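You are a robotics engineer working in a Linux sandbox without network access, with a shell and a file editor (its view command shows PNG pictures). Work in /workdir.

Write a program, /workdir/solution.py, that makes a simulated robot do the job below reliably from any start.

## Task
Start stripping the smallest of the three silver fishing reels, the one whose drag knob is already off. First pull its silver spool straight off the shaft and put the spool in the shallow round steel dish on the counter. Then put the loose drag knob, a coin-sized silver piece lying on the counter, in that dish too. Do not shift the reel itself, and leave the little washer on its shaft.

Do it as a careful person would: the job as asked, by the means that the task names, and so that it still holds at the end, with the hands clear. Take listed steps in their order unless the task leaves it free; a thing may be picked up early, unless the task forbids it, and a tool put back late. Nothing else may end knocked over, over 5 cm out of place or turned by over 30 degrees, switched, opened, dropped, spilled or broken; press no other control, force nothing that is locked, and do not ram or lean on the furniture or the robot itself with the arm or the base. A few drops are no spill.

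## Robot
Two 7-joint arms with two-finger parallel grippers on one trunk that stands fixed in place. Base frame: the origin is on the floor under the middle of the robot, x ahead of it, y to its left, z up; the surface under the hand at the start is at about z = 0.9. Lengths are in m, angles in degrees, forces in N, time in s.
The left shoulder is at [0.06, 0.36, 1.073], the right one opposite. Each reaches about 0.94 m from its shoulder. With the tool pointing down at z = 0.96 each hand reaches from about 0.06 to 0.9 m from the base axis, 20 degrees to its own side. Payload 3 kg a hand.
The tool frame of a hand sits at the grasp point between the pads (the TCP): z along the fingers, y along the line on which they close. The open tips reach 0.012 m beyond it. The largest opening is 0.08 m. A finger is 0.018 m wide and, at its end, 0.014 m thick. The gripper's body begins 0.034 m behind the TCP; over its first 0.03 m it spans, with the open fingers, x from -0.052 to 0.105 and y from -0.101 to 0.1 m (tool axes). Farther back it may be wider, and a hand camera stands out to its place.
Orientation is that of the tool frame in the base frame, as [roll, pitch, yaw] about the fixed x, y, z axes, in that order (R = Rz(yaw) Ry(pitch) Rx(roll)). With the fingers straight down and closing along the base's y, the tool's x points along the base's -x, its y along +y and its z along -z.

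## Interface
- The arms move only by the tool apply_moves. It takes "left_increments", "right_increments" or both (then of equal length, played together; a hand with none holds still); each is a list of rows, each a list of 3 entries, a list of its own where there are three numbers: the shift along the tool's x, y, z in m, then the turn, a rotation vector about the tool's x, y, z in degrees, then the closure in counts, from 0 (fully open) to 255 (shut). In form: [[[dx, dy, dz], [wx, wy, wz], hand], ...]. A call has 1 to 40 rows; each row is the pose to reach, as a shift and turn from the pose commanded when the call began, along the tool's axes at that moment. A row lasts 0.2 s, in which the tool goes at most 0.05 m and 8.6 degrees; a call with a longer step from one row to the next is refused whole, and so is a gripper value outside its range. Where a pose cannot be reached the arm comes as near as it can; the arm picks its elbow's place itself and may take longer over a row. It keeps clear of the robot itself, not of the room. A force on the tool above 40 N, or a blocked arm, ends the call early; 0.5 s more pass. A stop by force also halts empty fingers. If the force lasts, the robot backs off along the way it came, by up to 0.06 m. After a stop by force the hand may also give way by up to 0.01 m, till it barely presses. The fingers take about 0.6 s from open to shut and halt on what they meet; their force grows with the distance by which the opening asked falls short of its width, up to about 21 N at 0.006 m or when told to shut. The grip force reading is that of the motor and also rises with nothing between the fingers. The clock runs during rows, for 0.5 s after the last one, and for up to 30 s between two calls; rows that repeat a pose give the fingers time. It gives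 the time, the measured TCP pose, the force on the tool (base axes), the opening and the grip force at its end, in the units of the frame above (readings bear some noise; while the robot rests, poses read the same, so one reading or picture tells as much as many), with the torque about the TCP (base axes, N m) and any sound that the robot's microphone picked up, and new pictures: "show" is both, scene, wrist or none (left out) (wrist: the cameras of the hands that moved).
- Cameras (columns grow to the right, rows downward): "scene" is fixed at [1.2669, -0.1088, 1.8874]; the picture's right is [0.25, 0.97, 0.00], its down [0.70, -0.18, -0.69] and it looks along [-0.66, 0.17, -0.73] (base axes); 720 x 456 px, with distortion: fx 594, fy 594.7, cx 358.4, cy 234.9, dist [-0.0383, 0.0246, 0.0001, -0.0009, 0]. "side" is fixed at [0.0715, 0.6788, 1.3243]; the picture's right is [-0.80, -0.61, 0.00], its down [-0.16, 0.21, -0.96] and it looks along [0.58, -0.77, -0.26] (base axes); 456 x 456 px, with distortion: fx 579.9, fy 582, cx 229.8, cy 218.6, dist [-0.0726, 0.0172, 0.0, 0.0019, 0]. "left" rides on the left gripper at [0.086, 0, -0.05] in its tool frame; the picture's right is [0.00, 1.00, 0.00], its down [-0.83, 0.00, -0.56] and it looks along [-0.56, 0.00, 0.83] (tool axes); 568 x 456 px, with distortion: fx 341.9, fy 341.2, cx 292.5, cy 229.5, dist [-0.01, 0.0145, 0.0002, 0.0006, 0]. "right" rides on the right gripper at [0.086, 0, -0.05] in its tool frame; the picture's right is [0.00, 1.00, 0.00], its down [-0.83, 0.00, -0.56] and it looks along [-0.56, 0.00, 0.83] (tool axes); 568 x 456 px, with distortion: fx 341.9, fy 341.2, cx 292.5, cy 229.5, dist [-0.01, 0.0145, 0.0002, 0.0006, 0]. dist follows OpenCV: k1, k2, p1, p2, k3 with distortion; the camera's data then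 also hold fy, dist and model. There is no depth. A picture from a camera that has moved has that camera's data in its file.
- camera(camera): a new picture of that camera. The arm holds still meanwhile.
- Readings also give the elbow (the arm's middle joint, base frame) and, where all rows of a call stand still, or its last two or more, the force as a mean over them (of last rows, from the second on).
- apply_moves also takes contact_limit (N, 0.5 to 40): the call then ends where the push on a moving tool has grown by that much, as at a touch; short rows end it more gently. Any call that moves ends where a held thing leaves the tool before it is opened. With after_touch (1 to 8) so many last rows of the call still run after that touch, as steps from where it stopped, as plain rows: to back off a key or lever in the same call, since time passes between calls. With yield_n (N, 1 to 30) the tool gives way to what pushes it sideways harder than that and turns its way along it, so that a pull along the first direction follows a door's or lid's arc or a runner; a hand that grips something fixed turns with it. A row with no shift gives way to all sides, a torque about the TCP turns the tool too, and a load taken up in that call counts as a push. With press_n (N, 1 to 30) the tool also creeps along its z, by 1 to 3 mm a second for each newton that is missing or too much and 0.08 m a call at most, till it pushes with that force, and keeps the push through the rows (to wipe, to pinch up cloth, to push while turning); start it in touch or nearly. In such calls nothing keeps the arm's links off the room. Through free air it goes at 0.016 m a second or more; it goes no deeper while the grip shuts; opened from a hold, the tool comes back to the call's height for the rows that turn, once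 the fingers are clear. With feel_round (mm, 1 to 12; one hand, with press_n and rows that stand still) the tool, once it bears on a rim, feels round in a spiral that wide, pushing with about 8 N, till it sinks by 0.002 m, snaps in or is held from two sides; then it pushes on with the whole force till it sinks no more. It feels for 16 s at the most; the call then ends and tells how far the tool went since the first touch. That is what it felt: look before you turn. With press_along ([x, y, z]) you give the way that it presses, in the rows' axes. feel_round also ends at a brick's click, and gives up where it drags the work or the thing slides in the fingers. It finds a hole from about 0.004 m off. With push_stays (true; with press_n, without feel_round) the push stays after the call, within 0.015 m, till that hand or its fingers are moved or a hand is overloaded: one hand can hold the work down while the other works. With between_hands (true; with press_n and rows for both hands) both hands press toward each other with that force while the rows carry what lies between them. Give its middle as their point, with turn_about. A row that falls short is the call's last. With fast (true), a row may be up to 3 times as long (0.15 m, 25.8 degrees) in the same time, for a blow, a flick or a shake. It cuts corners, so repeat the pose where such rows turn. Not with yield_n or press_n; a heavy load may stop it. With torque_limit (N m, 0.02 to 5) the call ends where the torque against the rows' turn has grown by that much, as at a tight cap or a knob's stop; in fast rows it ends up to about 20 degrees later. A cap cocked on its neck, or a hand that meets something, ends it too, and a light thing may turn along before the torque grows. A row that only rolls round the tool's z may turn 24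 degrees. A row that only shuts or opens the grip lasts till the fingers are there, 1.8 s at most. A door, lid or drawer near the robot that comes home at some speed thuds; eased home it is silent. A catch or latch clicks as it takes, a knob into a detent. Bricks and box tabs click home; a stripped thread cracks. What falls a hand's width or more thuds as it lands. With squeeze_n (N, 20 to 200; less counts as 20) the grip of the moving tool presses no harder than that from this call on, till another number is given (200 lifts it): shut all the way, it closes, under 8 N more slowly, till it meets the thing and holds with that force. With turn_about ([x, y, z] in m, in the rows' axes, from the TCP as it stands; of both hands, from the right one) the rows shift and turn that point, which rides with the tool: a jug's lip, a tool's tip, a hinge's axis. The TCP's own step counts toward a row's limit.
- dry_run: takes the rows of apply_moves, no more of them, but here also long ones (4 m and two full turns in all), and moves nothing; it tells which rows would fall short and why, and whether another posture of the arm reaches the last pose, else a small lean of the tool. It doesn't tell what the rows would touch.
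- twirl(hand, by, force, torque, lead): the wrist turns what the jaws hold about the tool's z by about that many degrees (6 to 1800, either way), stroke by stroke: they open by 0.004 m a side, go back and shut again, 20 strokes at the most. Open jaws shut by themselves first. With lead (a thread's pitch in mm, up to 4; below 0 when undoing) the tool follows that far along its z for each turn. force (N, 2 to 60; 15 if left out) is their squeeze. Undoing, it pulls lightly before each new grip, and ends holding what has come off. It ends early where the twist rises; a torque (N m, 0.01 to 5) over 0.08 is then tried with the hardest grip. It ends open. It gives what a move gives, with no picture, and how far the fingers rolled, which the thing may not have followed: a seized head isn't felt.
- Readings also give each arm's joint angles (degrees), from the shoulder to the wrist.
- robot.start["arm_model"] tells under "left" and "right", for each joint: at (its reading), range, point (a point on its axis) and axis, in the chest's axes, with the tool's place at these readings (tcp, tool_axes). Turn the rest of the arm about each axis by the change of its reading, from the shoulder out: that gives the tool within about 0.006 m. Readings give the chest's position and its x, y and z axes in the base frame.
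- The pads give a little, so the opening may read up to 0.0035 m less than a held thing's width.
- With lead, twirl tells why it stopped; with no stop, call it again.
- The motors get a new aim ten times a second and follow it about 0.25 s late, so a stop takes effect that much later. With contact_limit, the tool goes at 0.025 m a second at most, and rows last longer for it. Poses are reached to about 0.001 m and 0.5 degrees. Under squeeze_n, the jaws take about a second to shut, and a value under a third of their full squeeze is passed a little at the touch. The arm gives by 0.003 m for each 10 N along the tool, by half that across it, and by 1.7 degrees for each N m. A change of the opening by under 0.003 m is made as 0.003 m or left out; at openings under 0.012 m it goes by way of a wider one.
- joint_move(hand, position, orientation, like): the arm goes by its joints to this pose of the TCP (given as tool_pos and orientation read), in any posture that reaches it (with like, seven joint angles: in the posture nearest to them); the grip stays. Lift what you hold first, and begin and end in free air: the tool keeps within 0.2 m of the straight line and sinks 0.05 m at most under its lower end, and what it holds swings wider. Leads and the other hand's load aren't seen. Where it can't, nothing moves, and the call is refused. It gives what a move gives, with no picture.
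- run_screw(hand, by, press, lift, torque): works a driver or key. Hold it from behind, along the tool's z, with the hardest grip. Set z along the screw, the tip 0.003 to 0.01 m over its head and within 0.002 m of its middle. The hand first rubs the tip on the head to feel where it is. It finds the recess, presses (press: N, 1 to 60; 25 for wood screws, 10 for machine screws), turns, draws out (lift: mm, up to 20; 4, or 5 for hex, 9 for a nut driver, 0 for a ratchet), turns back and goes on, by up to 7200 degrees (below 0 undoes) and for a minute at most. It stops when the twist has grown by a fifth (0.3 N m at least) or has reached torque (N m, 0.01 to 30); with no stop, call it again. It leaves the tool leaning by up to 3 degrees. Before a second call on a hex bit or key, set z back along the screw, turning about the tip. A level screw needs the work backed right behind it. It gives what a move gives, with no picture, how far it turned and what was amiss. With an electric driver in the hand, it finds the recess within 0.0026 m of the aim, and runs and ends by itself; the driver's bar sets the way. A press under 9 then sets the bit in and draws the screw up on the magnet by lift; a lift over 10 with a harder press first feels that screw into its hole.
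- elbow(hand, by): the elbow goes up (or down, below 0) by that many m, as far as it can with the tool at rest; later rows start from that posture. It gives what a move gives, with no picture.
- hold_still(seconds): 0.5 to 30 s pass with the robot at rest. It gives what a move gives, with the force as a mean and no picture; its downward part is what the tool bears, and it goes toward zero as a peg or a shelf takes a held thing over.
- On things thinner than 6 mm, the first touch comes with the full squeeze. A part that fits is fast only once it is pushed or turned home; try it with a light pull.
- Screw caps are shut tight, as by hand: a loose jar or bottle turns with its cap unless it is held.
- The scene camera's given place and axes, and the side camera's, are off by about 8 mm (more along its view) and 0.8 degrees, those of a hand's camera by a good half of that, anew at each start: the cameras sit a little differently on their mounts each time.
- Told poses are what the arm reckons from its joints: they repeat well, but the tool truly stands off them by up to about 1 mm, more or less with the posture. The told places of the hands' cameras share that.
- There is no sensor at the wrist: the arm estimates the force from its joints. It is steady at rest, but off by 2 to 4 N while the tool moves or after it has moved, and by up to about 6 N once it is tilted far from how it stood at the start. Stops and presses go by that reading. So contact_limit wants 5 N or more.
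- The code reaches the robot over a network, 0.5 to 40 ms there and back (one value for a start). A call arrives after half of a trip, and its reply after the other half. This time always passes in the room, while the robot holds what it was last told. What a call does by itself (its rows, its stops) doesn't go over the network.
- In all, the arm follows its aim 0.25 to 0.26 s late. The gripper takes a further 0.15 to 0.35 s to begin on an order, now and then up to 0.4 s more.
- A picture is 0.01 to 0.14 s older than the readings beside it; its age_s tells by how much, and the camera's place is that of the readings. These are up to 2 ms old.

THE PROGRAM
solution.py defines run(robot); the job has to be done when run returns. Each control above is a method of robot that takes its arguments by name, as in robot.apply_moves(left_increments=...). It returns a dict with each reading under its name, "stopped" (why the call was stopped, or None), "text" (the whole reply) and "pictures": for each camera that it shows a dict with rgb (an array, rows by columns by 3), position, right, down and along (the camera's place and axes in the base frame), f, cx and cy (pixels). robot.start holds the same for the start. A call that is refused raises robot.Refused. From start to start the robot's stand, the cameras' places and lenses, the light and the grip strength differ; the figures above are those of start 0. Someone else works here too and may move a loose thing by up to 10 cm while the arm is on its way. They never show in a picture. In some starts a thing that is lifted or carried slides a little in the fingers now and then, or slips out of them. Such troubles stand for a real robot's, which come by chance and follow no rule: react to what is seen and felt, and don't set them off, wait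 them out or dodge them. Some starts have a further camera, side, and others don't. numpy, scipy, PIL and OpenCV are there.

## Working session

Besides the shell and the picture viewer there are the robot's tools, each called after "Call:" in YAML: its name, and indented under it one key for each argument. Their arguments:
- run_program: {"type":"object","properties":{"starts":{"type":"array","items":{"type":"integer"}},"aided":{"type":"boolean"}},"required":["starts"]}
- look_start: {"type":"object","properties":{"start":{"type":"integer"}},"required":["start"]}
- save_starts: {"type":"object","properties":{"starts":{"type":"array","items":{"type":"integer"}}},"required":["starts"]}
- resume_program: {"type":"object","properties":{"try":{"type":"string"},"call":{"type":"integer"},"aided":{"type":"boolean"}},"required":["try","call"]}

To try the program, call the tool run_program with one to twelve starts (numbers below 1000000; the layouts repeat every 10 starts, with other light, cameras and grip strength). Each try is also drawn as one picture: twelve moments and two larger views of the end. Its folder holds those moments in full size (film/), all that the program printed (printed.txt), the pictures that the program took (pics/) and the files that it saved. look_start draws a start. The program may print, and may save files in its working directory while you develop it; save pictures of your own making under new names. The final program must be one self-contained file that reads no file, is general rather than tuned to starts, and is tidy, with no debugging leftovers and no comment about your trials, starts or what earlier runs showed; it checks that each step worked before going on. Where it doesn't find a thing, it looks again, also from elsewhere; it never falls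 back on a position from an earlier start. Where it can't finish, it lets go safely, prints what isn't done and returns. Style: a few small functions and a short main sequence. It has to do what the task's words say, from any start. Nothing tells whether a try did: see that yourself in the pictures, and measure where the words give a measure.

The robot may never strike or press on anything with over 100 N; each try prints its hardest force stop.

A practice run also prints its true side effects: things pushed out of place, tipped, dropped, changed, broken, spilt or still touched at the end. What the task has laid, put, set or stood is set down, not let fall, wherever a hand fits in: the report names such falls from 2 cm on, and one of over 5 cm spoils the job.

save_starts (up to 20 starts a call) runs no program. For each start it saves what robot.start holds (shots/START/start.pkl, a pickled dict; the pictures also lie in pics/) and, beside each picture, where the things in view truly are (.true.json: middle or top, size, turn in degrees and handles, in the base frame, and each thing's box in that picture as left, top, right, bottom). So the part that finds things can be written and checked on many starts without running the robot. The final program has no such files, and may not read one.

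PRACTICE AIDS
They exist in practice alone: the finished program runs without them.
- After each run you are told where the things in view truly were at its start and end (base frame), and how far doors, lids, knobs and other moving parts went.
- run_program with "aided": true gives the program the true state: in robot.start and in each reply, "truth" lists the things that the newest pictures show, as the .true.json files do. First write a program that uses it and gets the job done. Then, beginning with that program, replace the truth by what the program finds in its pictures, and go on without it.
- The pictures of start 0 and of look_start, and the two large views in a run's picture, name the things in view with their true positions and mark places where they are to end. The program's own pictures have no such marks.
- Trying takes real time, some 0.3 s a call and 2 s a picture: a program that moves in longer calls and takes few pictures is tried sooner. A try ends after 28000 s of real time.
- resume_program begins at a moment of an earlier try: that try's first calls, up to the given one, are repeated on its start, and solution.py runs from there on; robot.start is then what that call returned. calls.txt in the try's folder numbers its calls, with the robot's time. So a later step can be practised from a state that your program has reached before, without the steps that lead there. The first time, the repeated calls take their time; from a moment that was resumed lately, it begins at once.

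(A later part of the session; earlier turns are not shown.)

View /workdir/v/b.png

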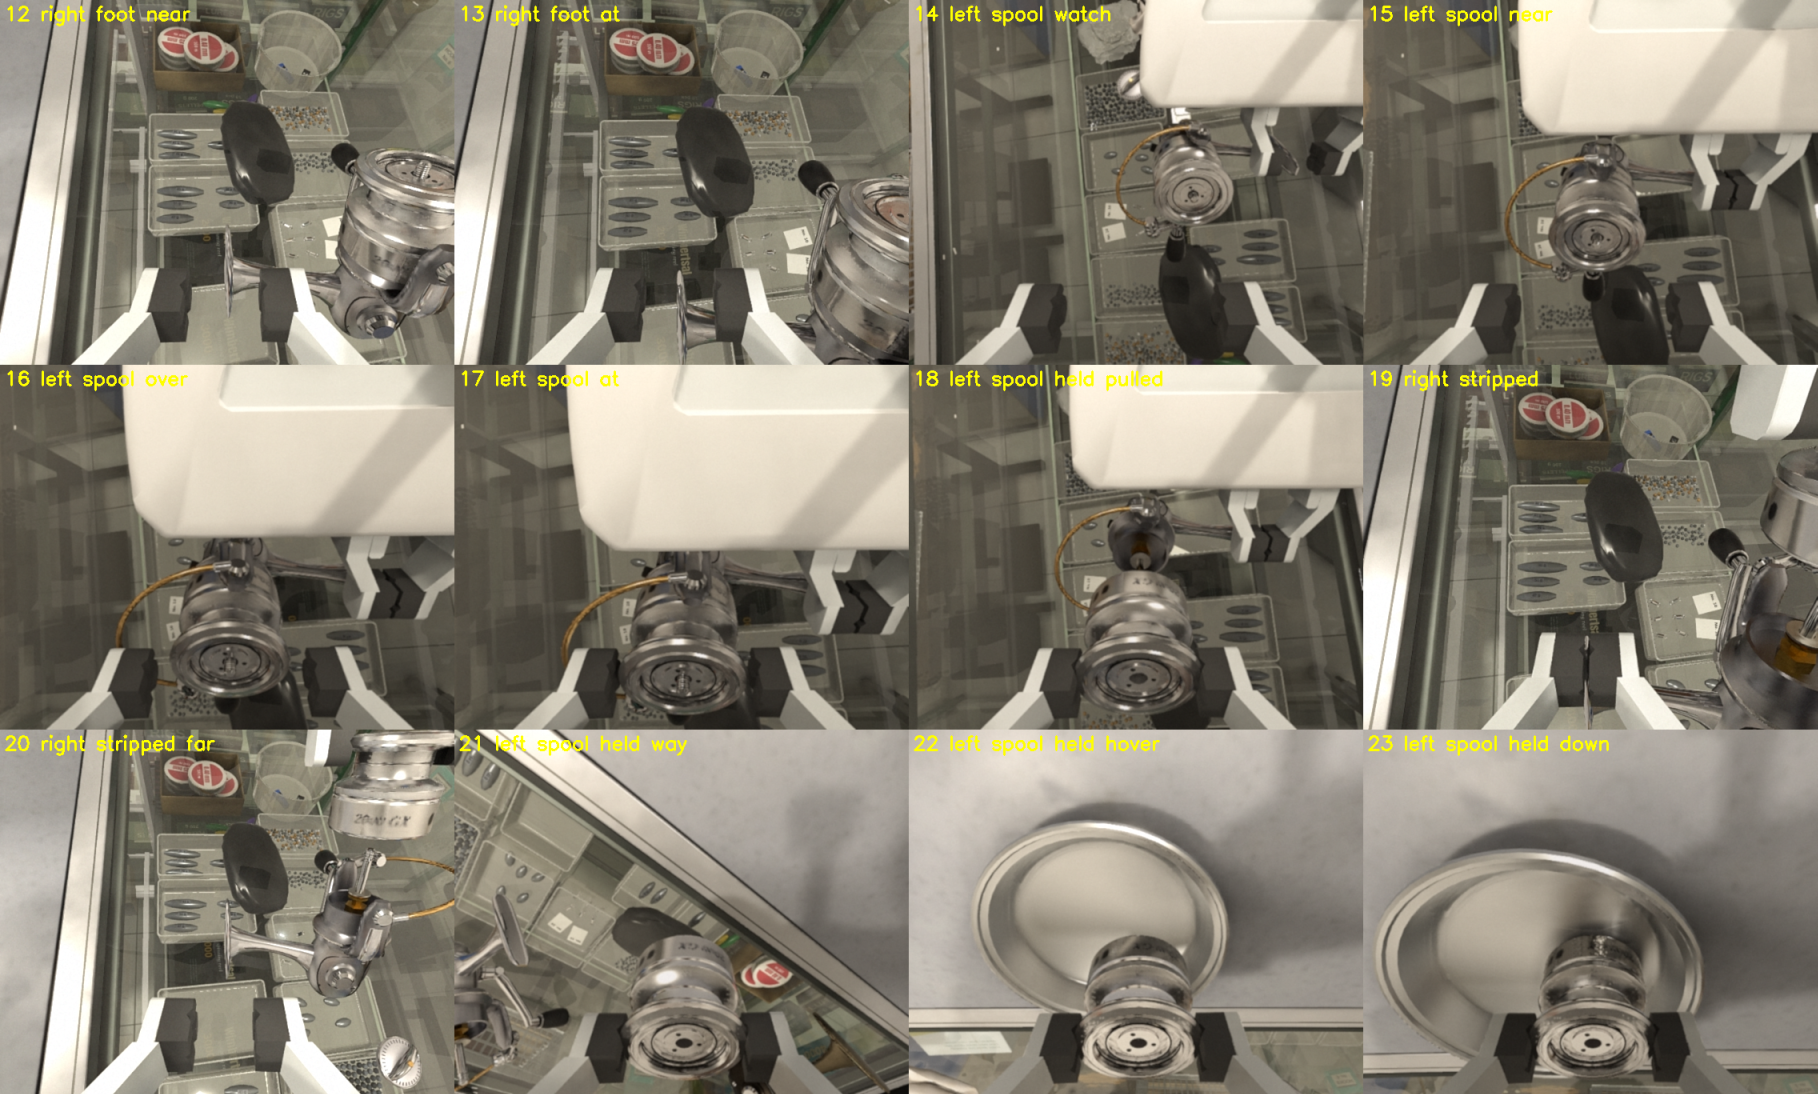

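View /workdir/v/c.png

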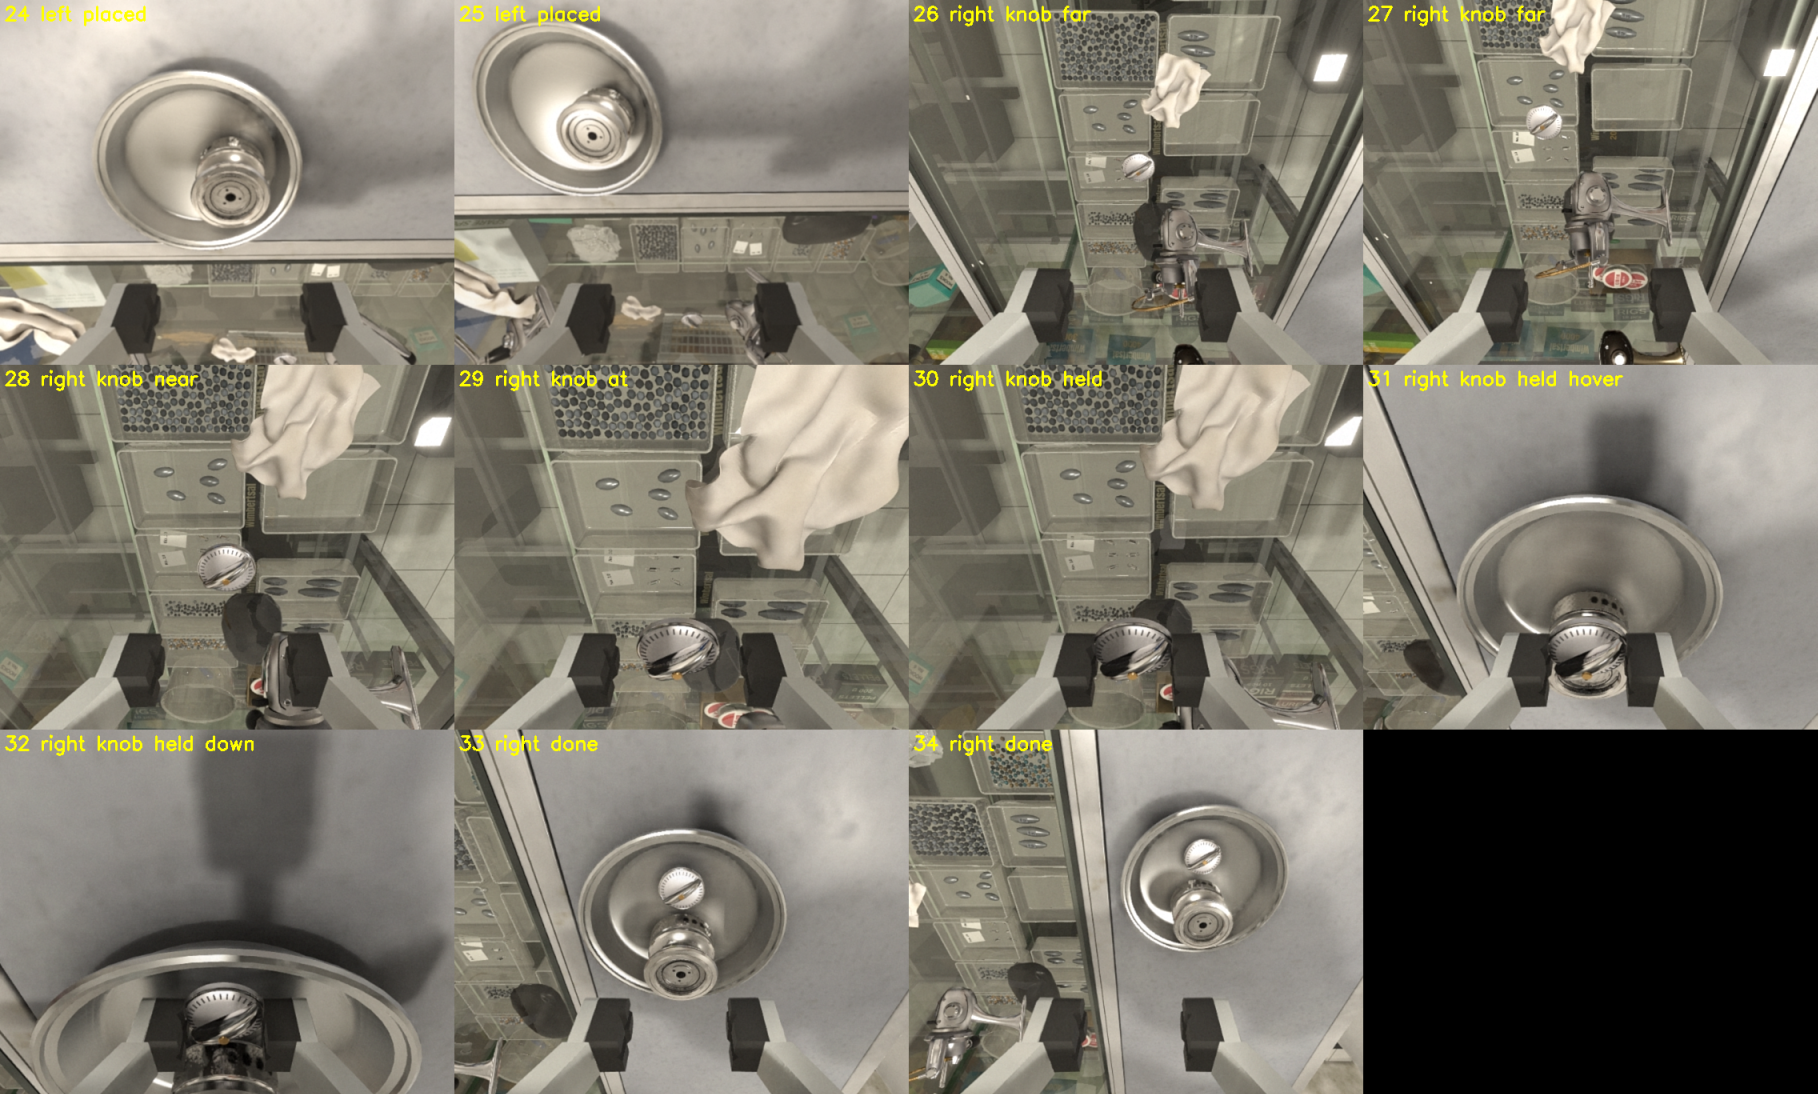

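Call:
run_program:
  starts: [4,5,6,7,8,9]
  aided: true

```text
start 4: the program ran to its end; ended at 81 s after 77 calls; force stops 0; side effects: none; picture: runs/008_start4/film.png
truly, at the start (base frame, m): small silver reel middle [0.694, 0.114, 0.938], turned -103.0 degrees; small silver reel spool middle [0.722, 0.131, 0.962], turned -103.0 degrees; parts dish middle [0.473, -0.05, 0.911], turned -90.0 degrees; small silver reel drag knob middle [0.757, 0.035, 0.906], turned -90.0 degrees; medium silver reel drag knob middle [0.773, -0.131, 0.99], turned -129.0 degrees; crumpled tissue middle [0.665, -0.222, 0.912], its own corners [[0.686, -0.151, 0.911], [0.731, -0.171, 0.914], [0.639, -0.288, 0.9], [0.619, -0.294, 0.91]], 20% lying open; medium silver reel spool middle [0.766, -0.146, 0.97], turned -129.0 degrees; large silver reel bail middle [0.748, -0.29, 0.996], turned to -0.0 degrees (shut 0.0, open 118.0); medium silver reel rotor middle [0.761, -0.159, 0.953], turned to -0.0 degrees (shut 0.0, open 360.0); large silver reel drag knob middle [0.777, -0.266, 1.005], turned -115.0 degrees; medium silver reel bail middle [0.788, -0.158, 0.979], turned to -0.0 degrees (shut 0.0, open 118.0); bronze reel bail middle [0.701, 0.398, 1.0], turned to -0.0 degrees (shut 0.0, open 118.0); bronze reel drag knob middle [0.678, 0.428, 1.002], turned -93.0 degrees; medium silver reel middle [0.73, -0.149, 0.943], turned -129.0 degrees; bronze reel spool middle [0.682, 0.41, 0.98], turned -93.0 degrees; large silver reel spool middle [0.775, -0.285, 0.982], turned -115.0 degrees
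truly, at the end (base frame, m): small silver reel middle [0.693, 0.114, 0.938], turned -104.0 degrees; small silver reel spool middle [0.473, -0.031, 0.923], turned -178.0 degrees; parts dish middle [0.475, -0.051, 0.911], turned -88.0 degrees; small silver reel drag knob middle [0.476, -0.072, 0.91], turned -93.0 degrees; crumpled tissue middle [0.665, -0.222, 0.912], its own corners [[0.686, -0.151, 0.911], [0.731, -0.171, 0.914], [0.639, -0.288, 0.9], [0.619, -0.294, 0.91]], 20% lying open; torn tissue scrap middle [0.732, -0.029, 0.906], its own corners [[0.704, -0.042, 0.902], [0.739, -0.055, 0.9], [0.748, -0.024, 0.902], [0.729, -0.002, 0.9]], 64% lying open; medium silver reel drag knob middle [0.773, -0.131, 0.99], turned -129.0 degrees; medium silver reel spool middle [0.766, -0.146, 0.97], turned -129.0 degrees; medium silver reel middle [0.73, -0.149, 0.943], turned -129.0 degrees; medium silver reel rotor middle [0.761, -0.159, 0.953], turned to -0.0 degrees (shut 0.0, open 360.0); medium silver reel bail middle [0.788, -0.158, 0.979], turned to -0.0 degrees (shut 0.0, open 118.0); small silver reel rotor middle [0.722, 0.117, 0.946], turned to -3.4 degrees (shut 0.0, open 360.0); bronze reel drag knob middle [0.678, 0.428, 1.002], turned -93.0 degrees; small silver reel washer middle [0.721, 0.128, 0.96], turned -104.0 degrees; medium silver reel crank middle [0.775, -0.144, 0.915], turned to -0.0 degrees (shut 0.0, open 360.0); medium silver reel anti-reverse switch middle [0.772, -0.185, 0.939], turned to -22.0 degrees (shut -22.0, open 22.0)
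truly, parts that move: large silver reel bail turns from 0 (shut) to 118 (open) degrees: -0 at the start, -0 to -0 on the way, -0 at the end; medium silver reel rotor turns from 0 (shut) to 360 (open) degrees: -0 at the start, -0 to -0 on the way, -0 at the end; medium silver reel bail turns from 0 (shut) to 118 (open) degrees: -0 at the start, -0 to -0 on the way, -0 at the end; bronze reel bail turns from 0 (shut) to 118 (open) degrees: -0 at the start, -0 to -0 on the way, -0 at the end; bronze reel rotor turns from 0 (shut) to 360 (open) degrees: -0 at the start, -0 to -0 on the way, -0 at the end; bronze reel anti-reverse switch turns from -22 (shut) to 22 (open) degrees: -22 at the start, -22 to -22 on the way, -22 at the end; small silver reel bail turns from 0 (shut) to 118 (open) degrees: -0 at the start, -0 to -0 on the way, -0 at the end; small silver reel rotor turns from 0 (shut) to 360 (open) degrees: -0 at the start, -3.5 to -0 on the way, -3.4 at the end
foot 19.7 [0.6509, 0.1229, 0.9457] F [-1.2, 1.2, 2.1] gap 0.0021 19.7
narrow 24.3 [0.7192, 0.1469, 0.982] F [1.9, -0.1, -0.5] gap 0.0489 0.0
deep 25.8 [0.7201, 0.1433, 0.9757] F [2.3, -0.4, 0.4] gap 0.0489 0.0
spool 27.4 [0.7201, 0.1433, 0.9755] F [3.3, -0.2, 0.3] gap 0.0424 19.9
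pulled 31.8 [0.7183, 0.1753, 1.0145] F [1.7, -2.6, -3.6] gap 0.0424 20.2
carry 43.0 [0.581, 0.1912, 1.0018] F [3.0, -2.2, 0.7] gap 0.0424 19.8
hover 45.7 [0.4722, -0.0291, 0.9752] F [0.3, -0.3, -0.1] gap 0.0424 20.1
STOP stopped in row 5 (left hand): the force on the tool changed by as much as was asked; the commanded pose now li
down 48.8 [0.4737, -0.0305, 0.9424] F [0.3, -1.6, 1.9] gap 0.0424 19.8
spool [0.473, -0.031, 0.923] 1
knob 68.2 [0.7571, 0.0352, 0.9123] F [-1.8, 0.0, 4.2] gap 0.0265 20.3
lift 69.8 [0.7567, 0.0347, 0.9473] F [-2.2, 0.5, -0.8] gap 0.0265 19.9
way 71.8 [0.5927, -0.0196, 0.9546] F [-1.8, -0.2, 1.3] gap 0.0263 19.7
hover 73.7 [0.4735, -0.0722, 0.9652] F [0.6, -0.7, 0.3] gap 0.0263 20.4
STOP stopped in row 6 (right hand): the force on the tool changed by as much as was asked; the commanded pose now l
down 77.1 [0.4731, -0.0717, 0.9163] F [-0.1, 0.3, -1.0] gap 0.026 19.4
    done knob -> [0.476, -0.072, 0.91] -93.0 0
    done dish -> [0.475, -0.051, 0.911] -88.0 0
{'reel': ([0.693, 0.114, 0.938], -104.0, 40), 'spool': ([0.473, -0.031, 0.923], -178.0, 0), 'knob': ([0.476, -0.072, 0.91], -93.0, 0), 'dish': ([0.475, -0.051, 0.911], -88.0, 0), 'washer': ([0.721, 0.128, 0.96], -104.0, 40)}

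start 5: the program ran to its end; ended at 82 s after 77 calls; force stops 1, the hardest at 40 N; side effects: none; picture: runs/008_start5/film.png
truly, at the start (base frame, m): small silver reel middle [0.694, 0.064, 0.938], turned -103.0 degrees; small silver reel spool middle [0.722, 0.08, 0.962], turned -103.0 degrees; parts dish middle [0.473, -0.1, 0.911], turned -90.0 degrees; small silver reel drag knob middle [0.757, -0.015, 0.906], turned -90.0 degrees; bronze reel drag knob middle [0.678, 0.377, 1.002], turned -93.0 degrees; bronze reel bail middle [0.701, 0.348, 1.0], turned to -0.0 degrees (shut 0.0, open 118.0); bronze reel spool middle [0.682, 0.359, 0.98], turned -93.0 degrees; bronze reel rotor middle [0.686, 0.344, 0.96], turned to -0.0 degrees (shut 0.0, open 360.0); bronze reel middle [0.648, 0.332, 0.949], turned -93.0 degrees; large silver reel bail middle [0.748, -0.34, 0.996], turned to -0.0 degrees (shut 0.0, open 118.0); bronze reel anti-reverse switch middle [0.714, 0.327, 0.944], turned to -22.0 degrees (shut -22.0, open 22.0); large silver reel drag knob middle [0.777, -0.316, 1.005], turned -115.0 degrees; crumpled tissue middle [0.665, -0.273, 0.912], its own corners [[0.686, -0.202, 0.911], [0.731, -0.221, 0.914], [0.639, -0.339, 0.9], [0.619, -0.344, 0.91]], 20% lying open; bronze reel crank middle [0.688, 0.366, 0.917], turned to -0.0 degrees (shut 0.0, open 360.0); medium silver reel drag knob middle [0.773, -0.181, 0.99], turned -129.0 degrees; large silver reel spool middle [0.775, -0.335, 0.982], turned -115.0 degrees
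truly, at the end (base frame, m): small silver reel middle [0.693, 0.062, 0.938], turned -104.0 degrees; small silver reel spool middle [0.468, -0.077, 0.923], turned 178.0 degrees; parts dish middle [0.467, -0.1, 0.911], turned -94.0 degrees; small silver reel drag knob middle [0.757, -0.015, 0.906], turned -99.0 degrees; crumpled tissue middle [0.665, -0.273, 0.912], its own corners [[0.686, -0.202, 0.911], [0.731, -0.221, 0.914], [0.639, -0.339, 0.9], [0.619, -0.344, 0.91]], 20% lying open; torn tissue scrap middle [0.732, -0.079, 0.906], its own corners [[0.704, -0.092, 0.902], [0.739, -0.105, 0.9], [0.748, -0.074, 0.902], [0.729, -0.052, 0.9]], 64% lying open; medium silver reel drag knob middle [0.773, -0.181, 0.99], turned -129.0 degrees; medium silver reel spool middle [0.766, -0.196, 0.97], turned -129.0 degrees; medium silver reel middle [0.73, -0.199, 0.943], turned -129.0 degrees; medium silver reel rotor middle [0.761, -0.209, 0.953], turned to -0.0 degrees (shut 0.0, open 360.0); bronze reel drag knob middle [0.678, 0.377, 1.002], turned -93.0 degrees; bronze reel bail middle [0.701, 0.348, 1.0], turned to -0.0 degrees (shut 0.0, open 118.0); bronze reel spool middle [0.682, 0.359, 0.98], turned -93.0 degrees; medium silver reel bail middle [0.788, -0.208, 0.979], turned to -0.0 degrees (shut 0.0, open 118.0); small silver reel rotor middle [0.721, 0.066, 0.946], turned to -3.5 degrees (shut 0.0, open 360.0); small silver reel washer middle [0.721, 0.076, 0.96], turned -104.0 degrees
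truly, parts that move: bronze reel bail turns from 0 (shut) to 118 (open) degrees: -0 at the start, -0 to -0 on the way, -0 at the end; bronze reel rotor turns from 0 (shut) to 360 (open) degrees: -0 at the start, -0 to -0 on the way, -0 at the end; large silver reel bail turns from 0 (shut) to 118 (open) degrees: -0 at the start, -0 to -0 on the way, -0 at the end; bronze reel anti-reverse switch turns from -22 (shut) to 22 (open) degrees: -22 at the start, -22 to -22 on the way, -22 at the end; bronze reel crank turns from 0 (shut) to 360 (open) degrees: -0 at the start, -0 to -0 on the way, -0 at the end; small silver reel rotor turns from 0 (shut) to 360 (open) degrees: -0 at the start, -3.5 to -0 on the way, -3.5 at the end; small silver reel bail turns from 0 (shut) to 118 (open) degrees: -0 at the start, -0 to -0 on the way, -0 at the end; small silver reel anti-reverse switch turns from -22 (shut) to 22 (open) degrees: -22 at the start, -22 to -22 on the way, -22 at the end
foot 20.9 [0.6511, 0.073, 0.9464] F [1.3, 0.6, 1.8] gap 0.0019 34.7
narrow 25.7 [0.7205, 0.0965, 0.9815] F [-1.4, 0.2, 1.0] gap 0.0488 0.0
deep 27.3 [0.7199, 0.0914, 0.9757] F [-0.8, 0.0, 0.9] gap 0.0488 0.1
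spool 28.9 [0.7199, 0.0912, 0.9765] F [1.4, -0.1, 0.9] gap 0.0429 36.1
pulled 33.3 [0.7174, 0.1241, 1.0131] F [0.4, -0.5, -1.2] gap 0.0422 34.7
    spool held pulled reel -> [0.693, 0.062, 0.938] -104.0 40
carry 44.5 [0.5814, 0.1409, 1.0024] F [1.6, 1.0, 0.0] gap 0.0418 34.3
hover 47.3 [0.4735, -0.0806, 0.9744] F [1.1, -0.1, -0.3] gap 0.0418 34.1
STOP stopped in row 4 (left hand): the force on the tool changed by as much as was asked; the commanded pose now li
down 49.9 [0.4731, -0.0798, 0.9442] F [0.8, -0.8, 0.9] gap 0.0418 34.5
spool [0.471, -0.078, 0.924] 4
knob 69.1 [0.7569, -0.0152, 0.9125] F [-0.7, 0.7, 1.1] gap 0.0263 34.9
STOP stopped in row 5 (right hand): the held thing left the tool; the commanded pose is now the measured one
lift 70.5 [0.7572, -0.0147, 0.9502] F [-1.2, -0.2, 1.0] gap 0.0037 0.0
way 72.5 [0.5931, -0.0693, 0.9555] F [0.6, 0.4, 2.2] gap 0.0 27.0
hover 74.5 [0.4728, -0.1207, 0.9648] F [-0.2, -0.1, -0.4] gap 0.0 27.3
STOP stopped in row 5 (right hand): the force on the tool changed by as much as was asked; the commanded pose now l
down 77.8 [0.474, -0.1209, 0.9165] F [-1.3, 0.1, 1.6] gap 0.0 27.9
    done spool -> [0.468, -0.077, 0.923] 178.0 0
    done dish -> [0.467, -0.1, 0.911] -94.0 0
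{'reel': ([0.693, 0.062, 0.938], -104.0, 40), 'spool': ([0.468, -0.077, 0.923], 178.0, 0), 'knob': ([0.757, -0.015, 0.906], -99.0, 0), 'dish': ([0.467, -0.1, 0.911], -94.0, 0), 'washer': ([0.721, 0.076, 0.96], -104.0, 40)}

start 6: the program ran to its end; ended at 82 s after 77 calls; force stops 0; side effects: none; picture: runs/008_start6/film.png
truly, at the start (base frame, m): small silver reel middle [0.644, 0.064, 0.938], turned -103.0 degrees; small silver reel spool middle [0.672, 0.081, 0.962], turned -103.0 degrees; parts dish middle [0.423, -0.1, 0.911], turned -90.0 degrees; small silver reel drag knob middle [0.707, -0.015, 0.906], turned -90.0 degrees; large silver reel bail middle [0.698, -0.34, 0.996], turned to -0.0 degrees (shut 0.0, open 118.0); large silver reel drag knob middle [0.727, -0.316, 1.005], turned -115.0 degrees; bronze reel bail middle [0.651, 0.348, 1.0], turned to -0.0 degrees (shut 0.0, open 118.0); large silver reel spool middle [0.725, -0.335, 0.982], turned -115.0 degrees; small silver reel bail middle [0.691, 0.093, 0.959], turned to -0.0 degrees (shut 0.0, open 118.0); bronze reel drag knob middle [0.628, 0.378, 1.002], turned -93.0 degrees; bronze reel spool middle [0.632, 0.36, 0.98], turned -93.0 degrees; small silver reel rotor middle [0.673, 0.068, 0.946], turned to -0.0 degrees (shut 0.0, open 360.0); bronze reel rotor middle [0.636, 0.344, 0.96], turned to -0.0 degrees (shut 0.0, open 360.0); bronze reel middle [0.598, 0.332, 0.949], turned -93.0 degrees; large silver reel rotor middle [0.723, -0.352, 0.962], turned to 0.0 degrees (shut 0.0, open 360.0); medium silver reel drag knob middle [0.723, -0.181, 0.99], turned -129.0 degrees
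truly, at the end (base frame, m): small silver reel middle [0.643, 0.063, 0.938], turned -104.0 degrees; small silver reel spool middle [0.423, -0.079, 0.923], turned 180.0 degrees; parts dish middle [0.424, -0.099, 0.911], turned -90.0 degrees; small silver reel drag knob middle [0.424, -0.121, 0.91], turned -91.0 degrees; bronze reel drag knob middle [0.628, 0.378, 1.002], turned -93.0 degrees; crumpled tissue middle [0.615, -0.272, 0.912], its own corners [[0.636, -0.201, 0.911], [0.681, -0.221, 0.914], [0.589, -0.338, 0.9], [0.569, -0.344, 0.91]], 20% lying open; bronze reel bail middle [0.651, 0.348, 1.0], turned to -0.0 degrees (shut 0.0, open 118.0); torn tissue scrap middle [0.682, -0.079, 0.906], its own corners [[0.654, -0.092, 0.902], [0.689, -0.105, 0.9], [0.698, -0.074, 0.902], [0.679, -0.052, 0.9]], 64% lying open; bronze reel spool middle [0.632, 0.36, 0.98], turned -93.0 degrees; medium silver reel drag knob middle [0.723, -0.181, 0.99], turned -129.0 degrees; medium silver reel spool middle [0.716, -0.196, 0.97], turned -129.0 degrees; medium silver reel middle [0.68, -0.199, 0.943], turned -129.0 degrees; medium silver reel rotor middle [0.711, -0.209, 0.953], turned to -0.0 degrees (shut 0.0, open 360.0); bronze reel rotor middle [0.636, 0.344, 0.96], turned to -0.0 degrees (shut 0.0, open 360.0); medium silver reel bail middle [0.738, -0.208, 0.979], turned to -0.0 degrees (shut 0.0, open 118.0); small silver reel rotor middle [0.672, 0.066, 0.946], turned to -3.4 degrees (shut 0.0, open 360.0)
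truly, parts that move: large silver reel bail turns from 0 (shut) to 118 (open) degrees: -0 at the start, -0 to -0 on the way, -0 at the end; bronze reel bail turns from 0 (shut) to 118 (open) degrees: -0 at the start, -0 to -0 on the way, -0 at the end; small silver reel bail turns from 0 (shut) to 118 (open) degrees: -0 at the start, -0 to -0 on the way, -0 at the end; small silver reel rotor turns from 0 (shut) to 360 (open) degrees: -0 at the start, -3.5 to -0 on the way, -3.4 at the end; bronze reel rotor turns from 0 (shut) to 360 (open) degrees: -0 at the start, -0 to -0 on the way, -0 at the end; large silver reel rotor turns from 0 (shut) to 360 (open) degrees: 0 at the start, 0 to 0 on the way, 0 at the end; bronze reel anti-reverse switch turns from -22 (shut) to 22 (open) degrees: -22 at the start, -22 to -22 on the way, -22 at the end; bronze reel crank turns from 0 (shut) to 360 (open) degrees: -0 at the start, -0 to -0 on the way, -0 at the end
foot 20.5 [0.6008, 0.073, 0.9461] F [-3.7, -4.3, 0.2] gap 0.002 34.5
narrow 25.1 [0.6696, 0.0972, 0.9825] F [0.5, -0.3, -1.4] gap 0.049 0.1
deep 26.7 [0.6708, 0.092, 0.9756] F [-1.0, 1.5, -0.4] gap 0.049 0.0
spool 28.3 [0.671, 0.0923, 0.9754] F [-0.3, 0.0, 0.7] gap 0.042 34.1
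pulled 32.6 [0.6671, 0.1235, 1.0141] F [1.0, -0.8, -2.3] gap 0.042 34.1
carry 44.0 [0.531, 0.1402, 1.0024] F [-0.1, -1.1, -2.0] gap 0.042 34.1
hover 46.7 [0.4223, -0.0804, 0.9743] F [0.7, 0.7, -0.9] gap 0.042 34.0
STOP stopped in row 4 (left hand): the force on the tool changed by as much as was asked; the commanded pose now li
down 49.4 [0.4233, -0.0794, 0.9418] F [1.1, -0.6, 0.2] gap 0.042 34.1
spool [0.423, -0.08, 0.923] 0
STOP stopped in row 5 (right hand): the force on the tool changed by as much as was asked; the commanded pose now l
knob 68.4 [0.7068, -0.0147, 0.9121] F [-1.1, -1.9, 1.7] gap 0.0261 34.1
lift 69.9 [0.7069, -0.0148, 0.9502] F [-1.8, -1.1, -1.4] gap 0.0261 33.9
way 71.9 [0.5431, -0.0698, 0.9553] F [0.2, -3.3, 1.7] gap 0.0261 33.8
hover 73.8 [0.4232, -0.1222, 0.9643] F [-2.5, -0.9, -1.8] gap 0.0261 34.2
STOP stopped in row 6 (right hand): the force on the tool changed by as much as was asked; the commanded pose now l
down 77.3 [0.4234, -0.1211, 0.9161] F [-0.9, -2.4, 2.2] gap 0.0261 33.3
{'reel': ([0.643, 0.063, 0.938], -104.0, 40), 'spool': ([0.423, -0.079, 0.923], 180.0, 0), 'knob': ([0.424, -0.121, 0.91], -91.0, 0), 'dish': ([0.424, -0.099, 0.911], -90.0, 0), 'washer': ([0.671, 0.077, 0.96], -104.0, 40)}

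start 7: the program ran to its end; ended at 85 s after 77 calls; force stops 0; side effects: none; picture: runs/008_start7/film.png
truly, at the start (base frame, m): small silver reel middle [0.694, 0.114, 0.938], turned -103.0 degrees; small silver reel spool middle [0.722, 0.13, 0.962], turned -103.0 degrees; parts dish middle [0.473, -0.05, 0.911], turned -90.0 degrees; small silver reel drag knob middle [0.757, 0.035, 0.906], turned -90.0 degrees; bronze reel bail middle [0.701, 0.398, 1.0], turned to -0.0 degrees (shut 0.0, open 118.0); bronze reel drag knob middle [0.678, 0.427, 1.002], turned -93.0 degrees; bronze reel spool middle [0.682, 0.409, 0.98], turned -93.0 degrees; small silver reel bail middle [0.741, 0.142, 0.959], turned to -0.0 degrees (shut 0.0, open 118.0); bronze reel rotor middle [0.686, 0.394, 0.96], turned to -0.0 degrees (shut 0.0, open 360.0); small silver reel rotor middle [0.723, 0.118, 0.946], turned to -0.0 degrees (shut 0.0, open 360.0); bronze reel middle [0.648, 0.382, 0.949], turned -93.0 degrees; bronze reel anti-reverse switch middle [0.714, 0.377, 0.944], turned to -22.0 degrees (shut -22.0, open 22.0); small silver reel grip middle [0.737, 0.176, 0.913], turned to 0.0 degrees (shut 0.0, open 360.0); small silver reel crank middle [0.728, 0.135, 0.913], turned to -0.0 degrees (shut 0.0, open 360.0); small silver reel anti-reverse switch middle [0.742, 0.102, 0.934], turned to -22.0 degrees (shut -22.0, open 22.0); bronze reel crank middle [0.688, 0.416, 0.917], turned to -0.0 degrees (shut 0.0, open 360.0)
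truly, at the end (base frame, m): small silver reel middle [0.694, 0.113, 0.938], turned -104.0 degrees; small silver reel spool middle [0.472, -0.028, 0.923], turned 180.0 degrees; parts dish middle [0.474, -0.05, 0.911], turned -90.0 degrees; small silver reel drag knob middle [0.474, -0.072, 0.91], turned -109.0 degrees; crumpled tissue middle [0.665, -0.223, 0.912], its own corners [[0.686, -0.152, 0.911], [0.731, -0.171, 0.914], [0.639, -0.289, 0.9], [0.619, -0.294, 0.91]], 20% lying open; torn tissue scrap middle [0.732, -0.029, 0.906], its own corners [[0.704, -0.042, 0.902], [0.739, -0.055, 0.9], [0.748, -0.024, 0.902], [0.729, -0.002, 0.9]], 64% lying open; medium silver reel drag knob middle [0.773, -0.131, 0.99], turned -129.0 degrees; medium silver reel spool middle [0.766, -0.146, 0.97], turned -129.0 degrees; medium silver reel middle [0.73, -0.149, 0.943], turned -129.0 degrees; medium silver reel rotor middle [0.761, -0.159, 0.953], turned to -0.0 degrees (shut 0.0, open 360.0); medium silver reel bail middle [0.788, -0.158, 0.979], turned to -0.0 degrees (shut 0.0, open 118.0); small silver reel rotor middle [0.722, 0.116, 0.946], turned to -3.5 degrees (shut 0.0, open 360.0); bronze reel drag knob middle [0.678, 0.427, 1.002], turned -93.0 degrees; medium silver reel crank middle [0.775, -0.145, 0.915], turned to -0.0 degrees (shut 0.0, open 360.0); medium silver reel anti-reverse switch middle [0.772, -0.185, 0.939], turned to -22.0 degrees (shut -22.0, open 22.0); bronze reel bail middle [0.701, 0.398, 1.0], turned to -0.0 degrees (shut 0.0, open 118.0)
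truly, parts that move: bronze reel bail turns from 0 (shut) to 118 (open) degrees: -0 at the start, -0 to -0 on the way, -0 at the end; small silver reel bail turns from 0 (shut) to 118 (open) degrees: -0 at the start, -0 to -0 on the way, -0 at the end; bronze reel rotor turns from 0 (shut) to 360 (open) degrees: -0 at the start, -0 to -0 on the way, -0 at the end; small silver reel rotor turns from 0 (shut) to 360 (open) degrees: -0 at the start, -3.5 to -0 on the way, -3.5 at the end; bronze reel anti-reverse switch turns from -22 (shut) to 22 (open) degrees: -22 at the start, -22 to -22 on the way, -22 at the end; small silver reel grip turns from 0 (shut) to 360 (open) degrees: 0 at the start, -6.6 to 1.6 on the way, -6.6 at the end; small silver reel crank turns from 0 (shut) to 360 (open) degrees: -0 at the start, -0.7 to -0 on the way, -0.7 at the end; small silver reel anti-reverse switch turns from -22 (shut) to 22 (open) degrees: -22 at the start, -22 to -22 on the way, -22 at the end
foot 21.2 [0.6512, 0.123, 0.9452] F [-1.0, -4.0, -2.1] gap 0.0019 35.9
narrow 25.8 [0.719, 0.1467, 0.9819] F [-0.8, -0.4, 0.3] gap 0.049 0.0
deep 27.3 [0.7206, 0.1421, 0.9761] F [-2.0, 0.1, -0.1] gap 0.049 0.0
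spool 28.8 [0.7206, 0.1422, 0.9759] F [-1.8, -0.6, -0.4] gap 0.042 36.0
pulled 33.2 [0.7171, 0.1734, 1.0144] F [-1.4, -1.2, -0.5] gap 0.042 35.9
carry 44.9 [0.5809, 0.1909, 1.002] F [0.3, 0.5, 1.6] gap 0.042 35.5
hover 47.7 [0.4726, -0.0299, 0.9756] F [-1.2, -0.8, 1.0] gap 0.042 35.9
STOP stopped in row 3 (left hand): the force on the tool changed by as much as was asked; the commanded pose now li
down 50.3 [0.4725, -0.0303, 0.9442] F [-0.7, 0.5, 1.5] gap 0.042 35.2
spool [0.471, -0.029, 0.925] 5
    placed spool -> [0.471, -0.028, 0.923] 180.0 0
knob 70.7 [0.7566, 0.0351, 0.9122] F [0.1, -1.6, 5.2] gap 0.0262 36.6
lift 72.2 [0.7572, 0.0359, 0.9466] F [1.6, -0.4, -0.2] gap 0.0262 36.4
way 74.4 [0.5923, -0.0205, 0.9542] F [-1.0, -1.0, -0.4] gap 0.0257 36.0
hover 76.4 [0.4734, -0.0717, 0.9657] F [0.7, 1.5, -0.1] gap 0.0257 35.6
STOP stopped in row 6 (right hand): the force on the tool changed by as much as was asked; the commanded pose now l
down 80.0 [0.4736, -0.0719, 0.9162] F [1.3, -0.8, 0.5] gap 0.0257 36.4
{'reel': ([0.694, 0.113, 0.938], -104.0, 40), 'spool': ([0.472, -0.028, 0.923], 180.0, 0), 'knob': ([0.474, -0.072, 0.91], -109.0, 0), 'dish': ([0.474, -0.05, 0.911], -90.0, 0), 'washer': ([0.722, 0.127, 0.96], -104.0, 40)}

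start 8: the program ran to its end; ended at 83 s after 77 calls; force stops 0; side effects: none; picture: runs/008_start8/film.png
truly, at the start (base frame, m): small silver reel middle [0.694, 0.064, 0.938], turned -103.0 degrees; small silver reel spool middle [0.722, 0.08, 0.962], turned -103.0 degrees; parts dish middle [0.473, -0.1, 0.911], turned -90.0 degrees; small silver reel drag knob middle [0.757, -0.015, 0.906], turned -90.0 degrees; large silver reel bail middle [0.748, -0.34, 0.996], turned to -0.0 degrees (shut 0.0, open 118.0); large silver reel drag knob middle [0.777, -0.316, 1.005], turned -115.0 degrees; medium silver reel drag knob middle [0.773, -0.181, 0.99], turned -129.0 degrees; medium silver reel spool middle [0.766, -0.196, 0.97], turned -129.0 degrees; medium silver reel bail middle [0.788, -0.208, 0.979], turned to -0.0 degrees (shut 0.0, open 118.0); large silver reel spool middle [0.775, -0.335, 0.982], turned -115.0 degrees; medium silver reel rotor middle [0.761, -0.209, 0.953], turned to -0.0 degrees (shut 0.0, open 360.0); crumpled tissue middle [0.665, -0.273, 0.912], its own corners [[0.686, -0.202, 0.911], [0.731, -0.221, 0.914], [0.639, -0.339, 0.9], [0.619, -0.344, 0.91]], 20% lying open; medium silver reel middle [0.73, -0.199, 0.943], turned -129.0 degrees; medium silver reel anti-reverse switch middle [0.772, -0.235, 0.939], turned to -22.0 degrees (shut -22.0, open 22.0); large silver reel rotor middle [0.773, -0.352, 0.962], turned to 0.0 degrees (shut 0.0, open 360.0); medium silver reel crank middle [0.775, -0.195, 0.915], turned to -0.0 degrees (shut 0.0, open 360.0)
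truly, at the end (base frame, m): small silver reel middle [0.694, 0.063, 0.938], turned -105.0 degrees; small silver reel spool middle [0.472, -0.079, 0.923], turned -180.0 degrees; parts dish middle [0.474, -0.1, 0.911], turned -90.0 degrees; small silver reel drag knob middle [0.474, -0.122, 0.91], turned -91.0 degrees; crumpled tissue middle [0.665, -0.273, 0.912], its own corners [[0.686, -0.202, 0.911], [0.731, -0.221, 0.914], [0.639, -0.339, 0.9], [0.619, -0.344, 0.91]], 20% lying open; torn tissue scrap middle [0.732, -0.079, 0.906], its own corners [[0.704, -0.092, 0.902], [0.739, -0.105, 0.9], [0.748, -0.074, 0.902], [0.729, -0.052, 0.9]], 64% lying open; medium silver reel drag knob middle [0.773, -0.181, 0.99], turned -129.0 degrees; medium silver reel spool middle [0.766, -0.196, 0.97], turned -129.0 degrees; medium silver reel middle [0.73, -0.199, 0.943], turned -129.0 degrees; medium silver reel rotor middle [0.761, -0.209, 0.953], turned to -0.0 degrees (shut 0.0, open 360.0); bronze reel drag knob middle [0.678, 0.377, 1.002], turned -93.0 degrees; bronze reel bail middle [0.701, 0.348, 1.0], turned to -0.0 degrees (shut 0.0, open 118.0); medium silver reel bail middle [0.788, -0.208, 0.979], turned to -0.0 degrees (shut 0.0, open 118.0); bronze reel spool middle [0.682, 0.359, 0.98], turned -93.0 degrees; small silver reel rotor middle [0.722, 0.066, 0.946], turned to -3.4 degrees (shut 0.0, open 360.0); small silver reel washer middle [0.721, 0.077, 0.96], turned -105.0 degrees
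truly, parts that move: large silver reel bail turns from 0 (shut) to 118 (open) degrees: -0 at the start, -0 to -0 on the way, -0 at the end; medium silver reel bail turns from 0 (shut) to 118 (open) degrees: -0 at the start, -0 to -0 on the way, -0 at the end; medium silver reel rotor turns from 0 (shut) to 360 (open) degrees: -0 at the start, -0 to -0 on the way, -0 at the end; medium silver reel anti-reverse switch turns from -22 (shut) to 22 (open) degrees: -22 at the start, -22 to -22 on the way, -22 at the end; large silver reel rotor turns from 0 (shut) to 360 (open) degrees: 0 at the start, 0 to 0 on the way, 0 at the end; medium silver reel crank turns from 0 (shut) to 360 (open) degrees: -0 at the start, -0 to -0 on the way, -0 at the end; bronze reel bail turns from 0 (shut) to 118 (open) degrees: -0 at the start, -0 to -0 on the way, -0 at the end; bronze reel rotor turns from 0 (shut) to 360 (open) degrees: -0 at the start, -0 to -0 on the way, -0 at the end
foot 20.9 [0.6506, 0.073, 0.9461] F [-1.9, 2.8, 1.9] gap 0.0019 39.2
narrow 25.4 [0.7192, 0.0969, 0.9815] F [0.4, -2.1, -1.6] gap 0.049 0.0
deep 26.9 [0.7206, 0.0923, 0.9758] F [1.2, -2.3, -2.3] gap 0.049 0.1
spool 28.6 [0.7205, 0.0922, 0.9754] F [1.4, -2.4, -2.3] gap 0.042 38.6
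pulled 32.9 [0.7179, 0.1233, 1.0143] F [-1.1, -1.1, -3.1] gap 0.042 39.3
carry 44.2 [0.5808, 0.1402, 1.0026] F [-0.1, 0.4, 0.8] gap 0.042 38.9
hover 46.9 [0.4719, -0.0794, 0.9751] F [-0.4, 0.5, 0.5] gap 0.042 39.0
STOP stopped in row 4 (left hand): the force on the tool changed by as much as was asked; the commanded pose now li
down 49.8 [0.4731, -0.0797, 0.9429] F [-1.3, -0.8, 1.0] gap 0.042 39.6
spool [0.471, -0.079, 0.923] 1
knob 69.5 [0.7579, -0.0147, 0.9128] F [-2.3, -1.4, 4.5] gap 0.0259 38.5
lift 71.0 [0.7563, -0.0149, 0.9463] F [-0.4, 0.2, -0.9] gap 0.0259 38.8
way 72.9 [0.5937, -0.0703, 0.955] F [1.5, 0.3, 0.4] gap 0.0259 38.5
hover 74.9 [0.4721, -0.1222, 0.964] F [0.1, 0.4, -1.1] gap 0.0259 39.4
STOP stopped in row 6 (right hand): the force on the tool changed by as much as was asked; the commanded pose now l
down 78.4 [0.4736, -0.1217, 0.9167] F [-0.3, 0.8, 0.5] gap 0.0259 39.5
{'reel': ([0.694, 0.063, 0.938], -105.0, 40), 'spool': ([0.472, -0.079, 0.923], -180.0, 0), 'knob': ([0.474, -0.122, 0.91], -91.0, 0), 'dish': ([0.474, -0.1, 0.911], -90.0, 0), 'washer': ([0.721, 0.077, 0.96], -105.0, 40)}

start 9: the program ran to its end; ended at 86 s after 77 calls; force stops 0; side effects: none; picture: runs/008_start9/film.png
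truly, at the start (base frame, m): small silver reel middle [0.644, 0.064, 0.938], turned -103.0 degrees; small silver reel spool middle [0.672, 0.08, 0.962], turned -103.0 degrees; parts dish middle [0.423, -0.1, 0.911], turned -90.0 degrees; small silver reel drag knob middle [0.707, -0.015, 0.906], turned -90.0 degrees; bronze reel bail middle [0.651, 0.348, 1.0], turned to -0.0 degrees (shut 0.0, open 118.0); bronze reel drag knob middle [0.628, 0.377, 1.002], turned -93.0 degrees; bronze reel spool middle [0.632, 0.359, 0.98], turned -93.0 degrees; bronze reel rotor middle [0.636, 0.344, 0.96], turned to -0.0 degrees (shut 0.0, open 360.0); medium silver reel drag knob middle [0.723, -0.181, 0.99], turned -129.0 degrees; bronze reel anti-reverse switch middle [0.664, 0.327, 0.944], turned to -22.0 degrees (shut -22.0, open 22.0); large silver reel bail middle [0.698, -0.34, 0.996], turned to -0.0 degrees (shut 0.0, open 118.0); medium silver reel spool middle [0.716, -0.196, 0.97], turned -129.0 degrees; large silver reel drag knob middle [0.727, -0.316, 1.005], turned -115.0 degrees; bronze reel middle [0.598, 0.332, 0.949], turned -93.0 degrees; medium silver reel bail middle [0.738, -0.208, 0.979], turned to -0.0 degrees (shut 0.0, open 118.0); medium silver reel rotor middle [0.711, -0.209, 0.953], turned to -0.0 degrees (shut 0.0, open 360.0)
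truly, at the end (base frame, m): small silver reel middle [0.643, 0.063, 0.938], turned -104.0 degrees; small silver reel spool middle [0.51, 0.092, 0.922], turned -145.0 degrees; parts dish middle [0.424, -0.089, 0.911], turned -90.0 degrees; small silver reel drag knob middle [0.423, -0.111, 0.91], turned -90.0 degrees; bronze reel drag knob middle [0.628, 0.377, 1.002], turned -93.0 degrees; bronze reel bail middle [0.651, 0.348, 1.0], turned to -0.0 degrees (shut 0.0, open 118.0); crumpled tissue middle [0.615, -0.273, 0.912], its own corners [[0.636, -0.202, 0.911], [0.681, -0.221, 0.914], [0.589, -0.338, 0.9], [0.569, -0.344, 0.91]], 20% lying open; torn tissue scrap middle [0.682, -0.079, 0.906], its own corners [[0.654, -0.092, 0.902], [0.689, -0.105, 0.9], [0.698, -0.074, 0.902], [0.679, -0.052, 0.9]], 64% lying open; bronze reel spool middle [0.632, 0.359, 0.98], turned -93.0 degrees; medium silver reel drag knob middle [0.723, -0.181, 0.99], turned -129.0 degrees; medium silver reel spool middle [0.716, -0.196, 0.97], turned -129.0 degrees; medium silver reel middle [0.68, -0.199, 0.943], turned -129.0 degrees; medium silver reel rotor middle [0.711, -0.209, 0.953], turned to -0.0 degrees (shut 0.0, open 360.0); bronze reel rotor middle [0.636, 0.344, 0.96], turned to -0.0 degrees (shut 0.0, open 360.0); small silver reel rotor middle [0.671, 0.066, 0.946], turned to -3.3 degrees (shut 0.0, open 360.0); small silver reel washer middle [0.67, 0.077, 0.96], turned -104.0 degrees
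truly, parts that move: bronze reel bail turns from 0 (shut) to 118 (open) degrees: -0 at the start, -0 to -0 on the way, -0 at the end; bronze reel rotor turns from 0 (shut) to 360 (open) degrees: -0 at the start, -0 to -0 on the way, -0 at the end; bronze reel anti-reverse switch turns from -22 (shut) to 22 (open) degrees: -22 at the start, -22 to -22 on the way, -22 at the end; large silver reel bail turns from 0 (shut) to 118 (open) degrees: -0 at the start, -0 to -0 on the way, -0 at the end; medium silver reel bail turns from 0 (shut) to 118 (open) degrees: -0 at the start, -0 to -0 on the way, -0 at the end; medium silver reel rotor turns from 0 (shut) to 360 (open) degrees: -0 at the start, -0 to -0 on the way, -0 at the end; small silver reel rotor turns from 0 (shut) to 360 (open) degrees: -0 at the start, -3.3 to 0.3 on the way, -3.3 at the end; bronze reel crank turns from 0 (shut) to 360 (open) degrees: -0 at the start, -0 to -0 on the way, -0 at the end
foot 21.0 [0.6004, 0.0733, 0.9462] F [0.3, 0.8, 0.6] gap 0.0022 25.9
    spool near spool -> [0.67, 0.08, 0.962] -103.0 40
narrow 25.7 [0.6689, 0.0966, 0.9818] F [-1.4, 1.5, 2.0] gap 0.049 0.0
deep 27.3 [0.6692, 0.0914, 0.9756] F [-0.1, 1.9, 0.8] gap 0.049 0.1
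spool 29.0 [0.6693, 0.0914, 0.9753] F [0.0, 2.4, 0.3] gap 0.0422 25.6
pulled 33.3 [0.6665, 0.1243, 1.0152] F [-2.4, 1.1, -0.2] gap 0.0422 26.1
carry 44.8 [0.5305, 0.1412, 1.0023] F [-1.1, 1.4, -0.2] gap 0.0422 26.4
STOP stopped in row 4 (left hand): the held thing left the tool; the commanded pose is now the measured one
hover 46.0 [0.4841, 0.0469, 0.9907] F [-1.5, 0.4, 0.2] gap 0.0 18.4
down 52.0 [0.4227, -0.08, 0.9297] F [-0.6, -0.4, 0.4] gap 0.0 19.4
spool [0.51, 0.092, 0.922] 92
    placed dish -> [0.423, -0.089, 0.911] -90.0 0
STOP stopped in row 5 (right hand): the force on the tool changed by as much as was asked; the commanded pose now l
knob 72.0 [0.7076, -0.0146, 0.9127] F [-0.2, 0.1, 3.5] gap 0.0264 26.3
lift 73.5 [0.7067, -0.0151, 0.9494] F [1.5, 0.9, 1.7] gap 0.026 26.0
way 75.5 [0.5428, -0.0593, 0.9552] F [-0.6, -0.7, 2.2] gap 0.026 25.7
hover 77.4 [0.4234, -0.1111, 0.9645] F [1.2, -0.1, 2.8] gap 0.026 25.8
STOP stopped in row 6 (right hand): the force on the tool changed by as much as was asked; the commanded pose now l
down 81.0 [0.4231, -0.1108, 0.9165] F [-0.7, 1.8, 2.7] gap 0.0264 25.7
{'reel': ([0.643, 0.063, 0.938], -104.0, 40), 'spool': ([0.51, 0.092, 0.922], -145.0, 92), 'knob': ([0.423, -0.111, 0.91], -90.0, 0), 'dish': ([0.424, -0.089, 0.911], -90.0, 0), 'washer': ([0.67, 0.077, 0.96], -104.0, 40)}
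```

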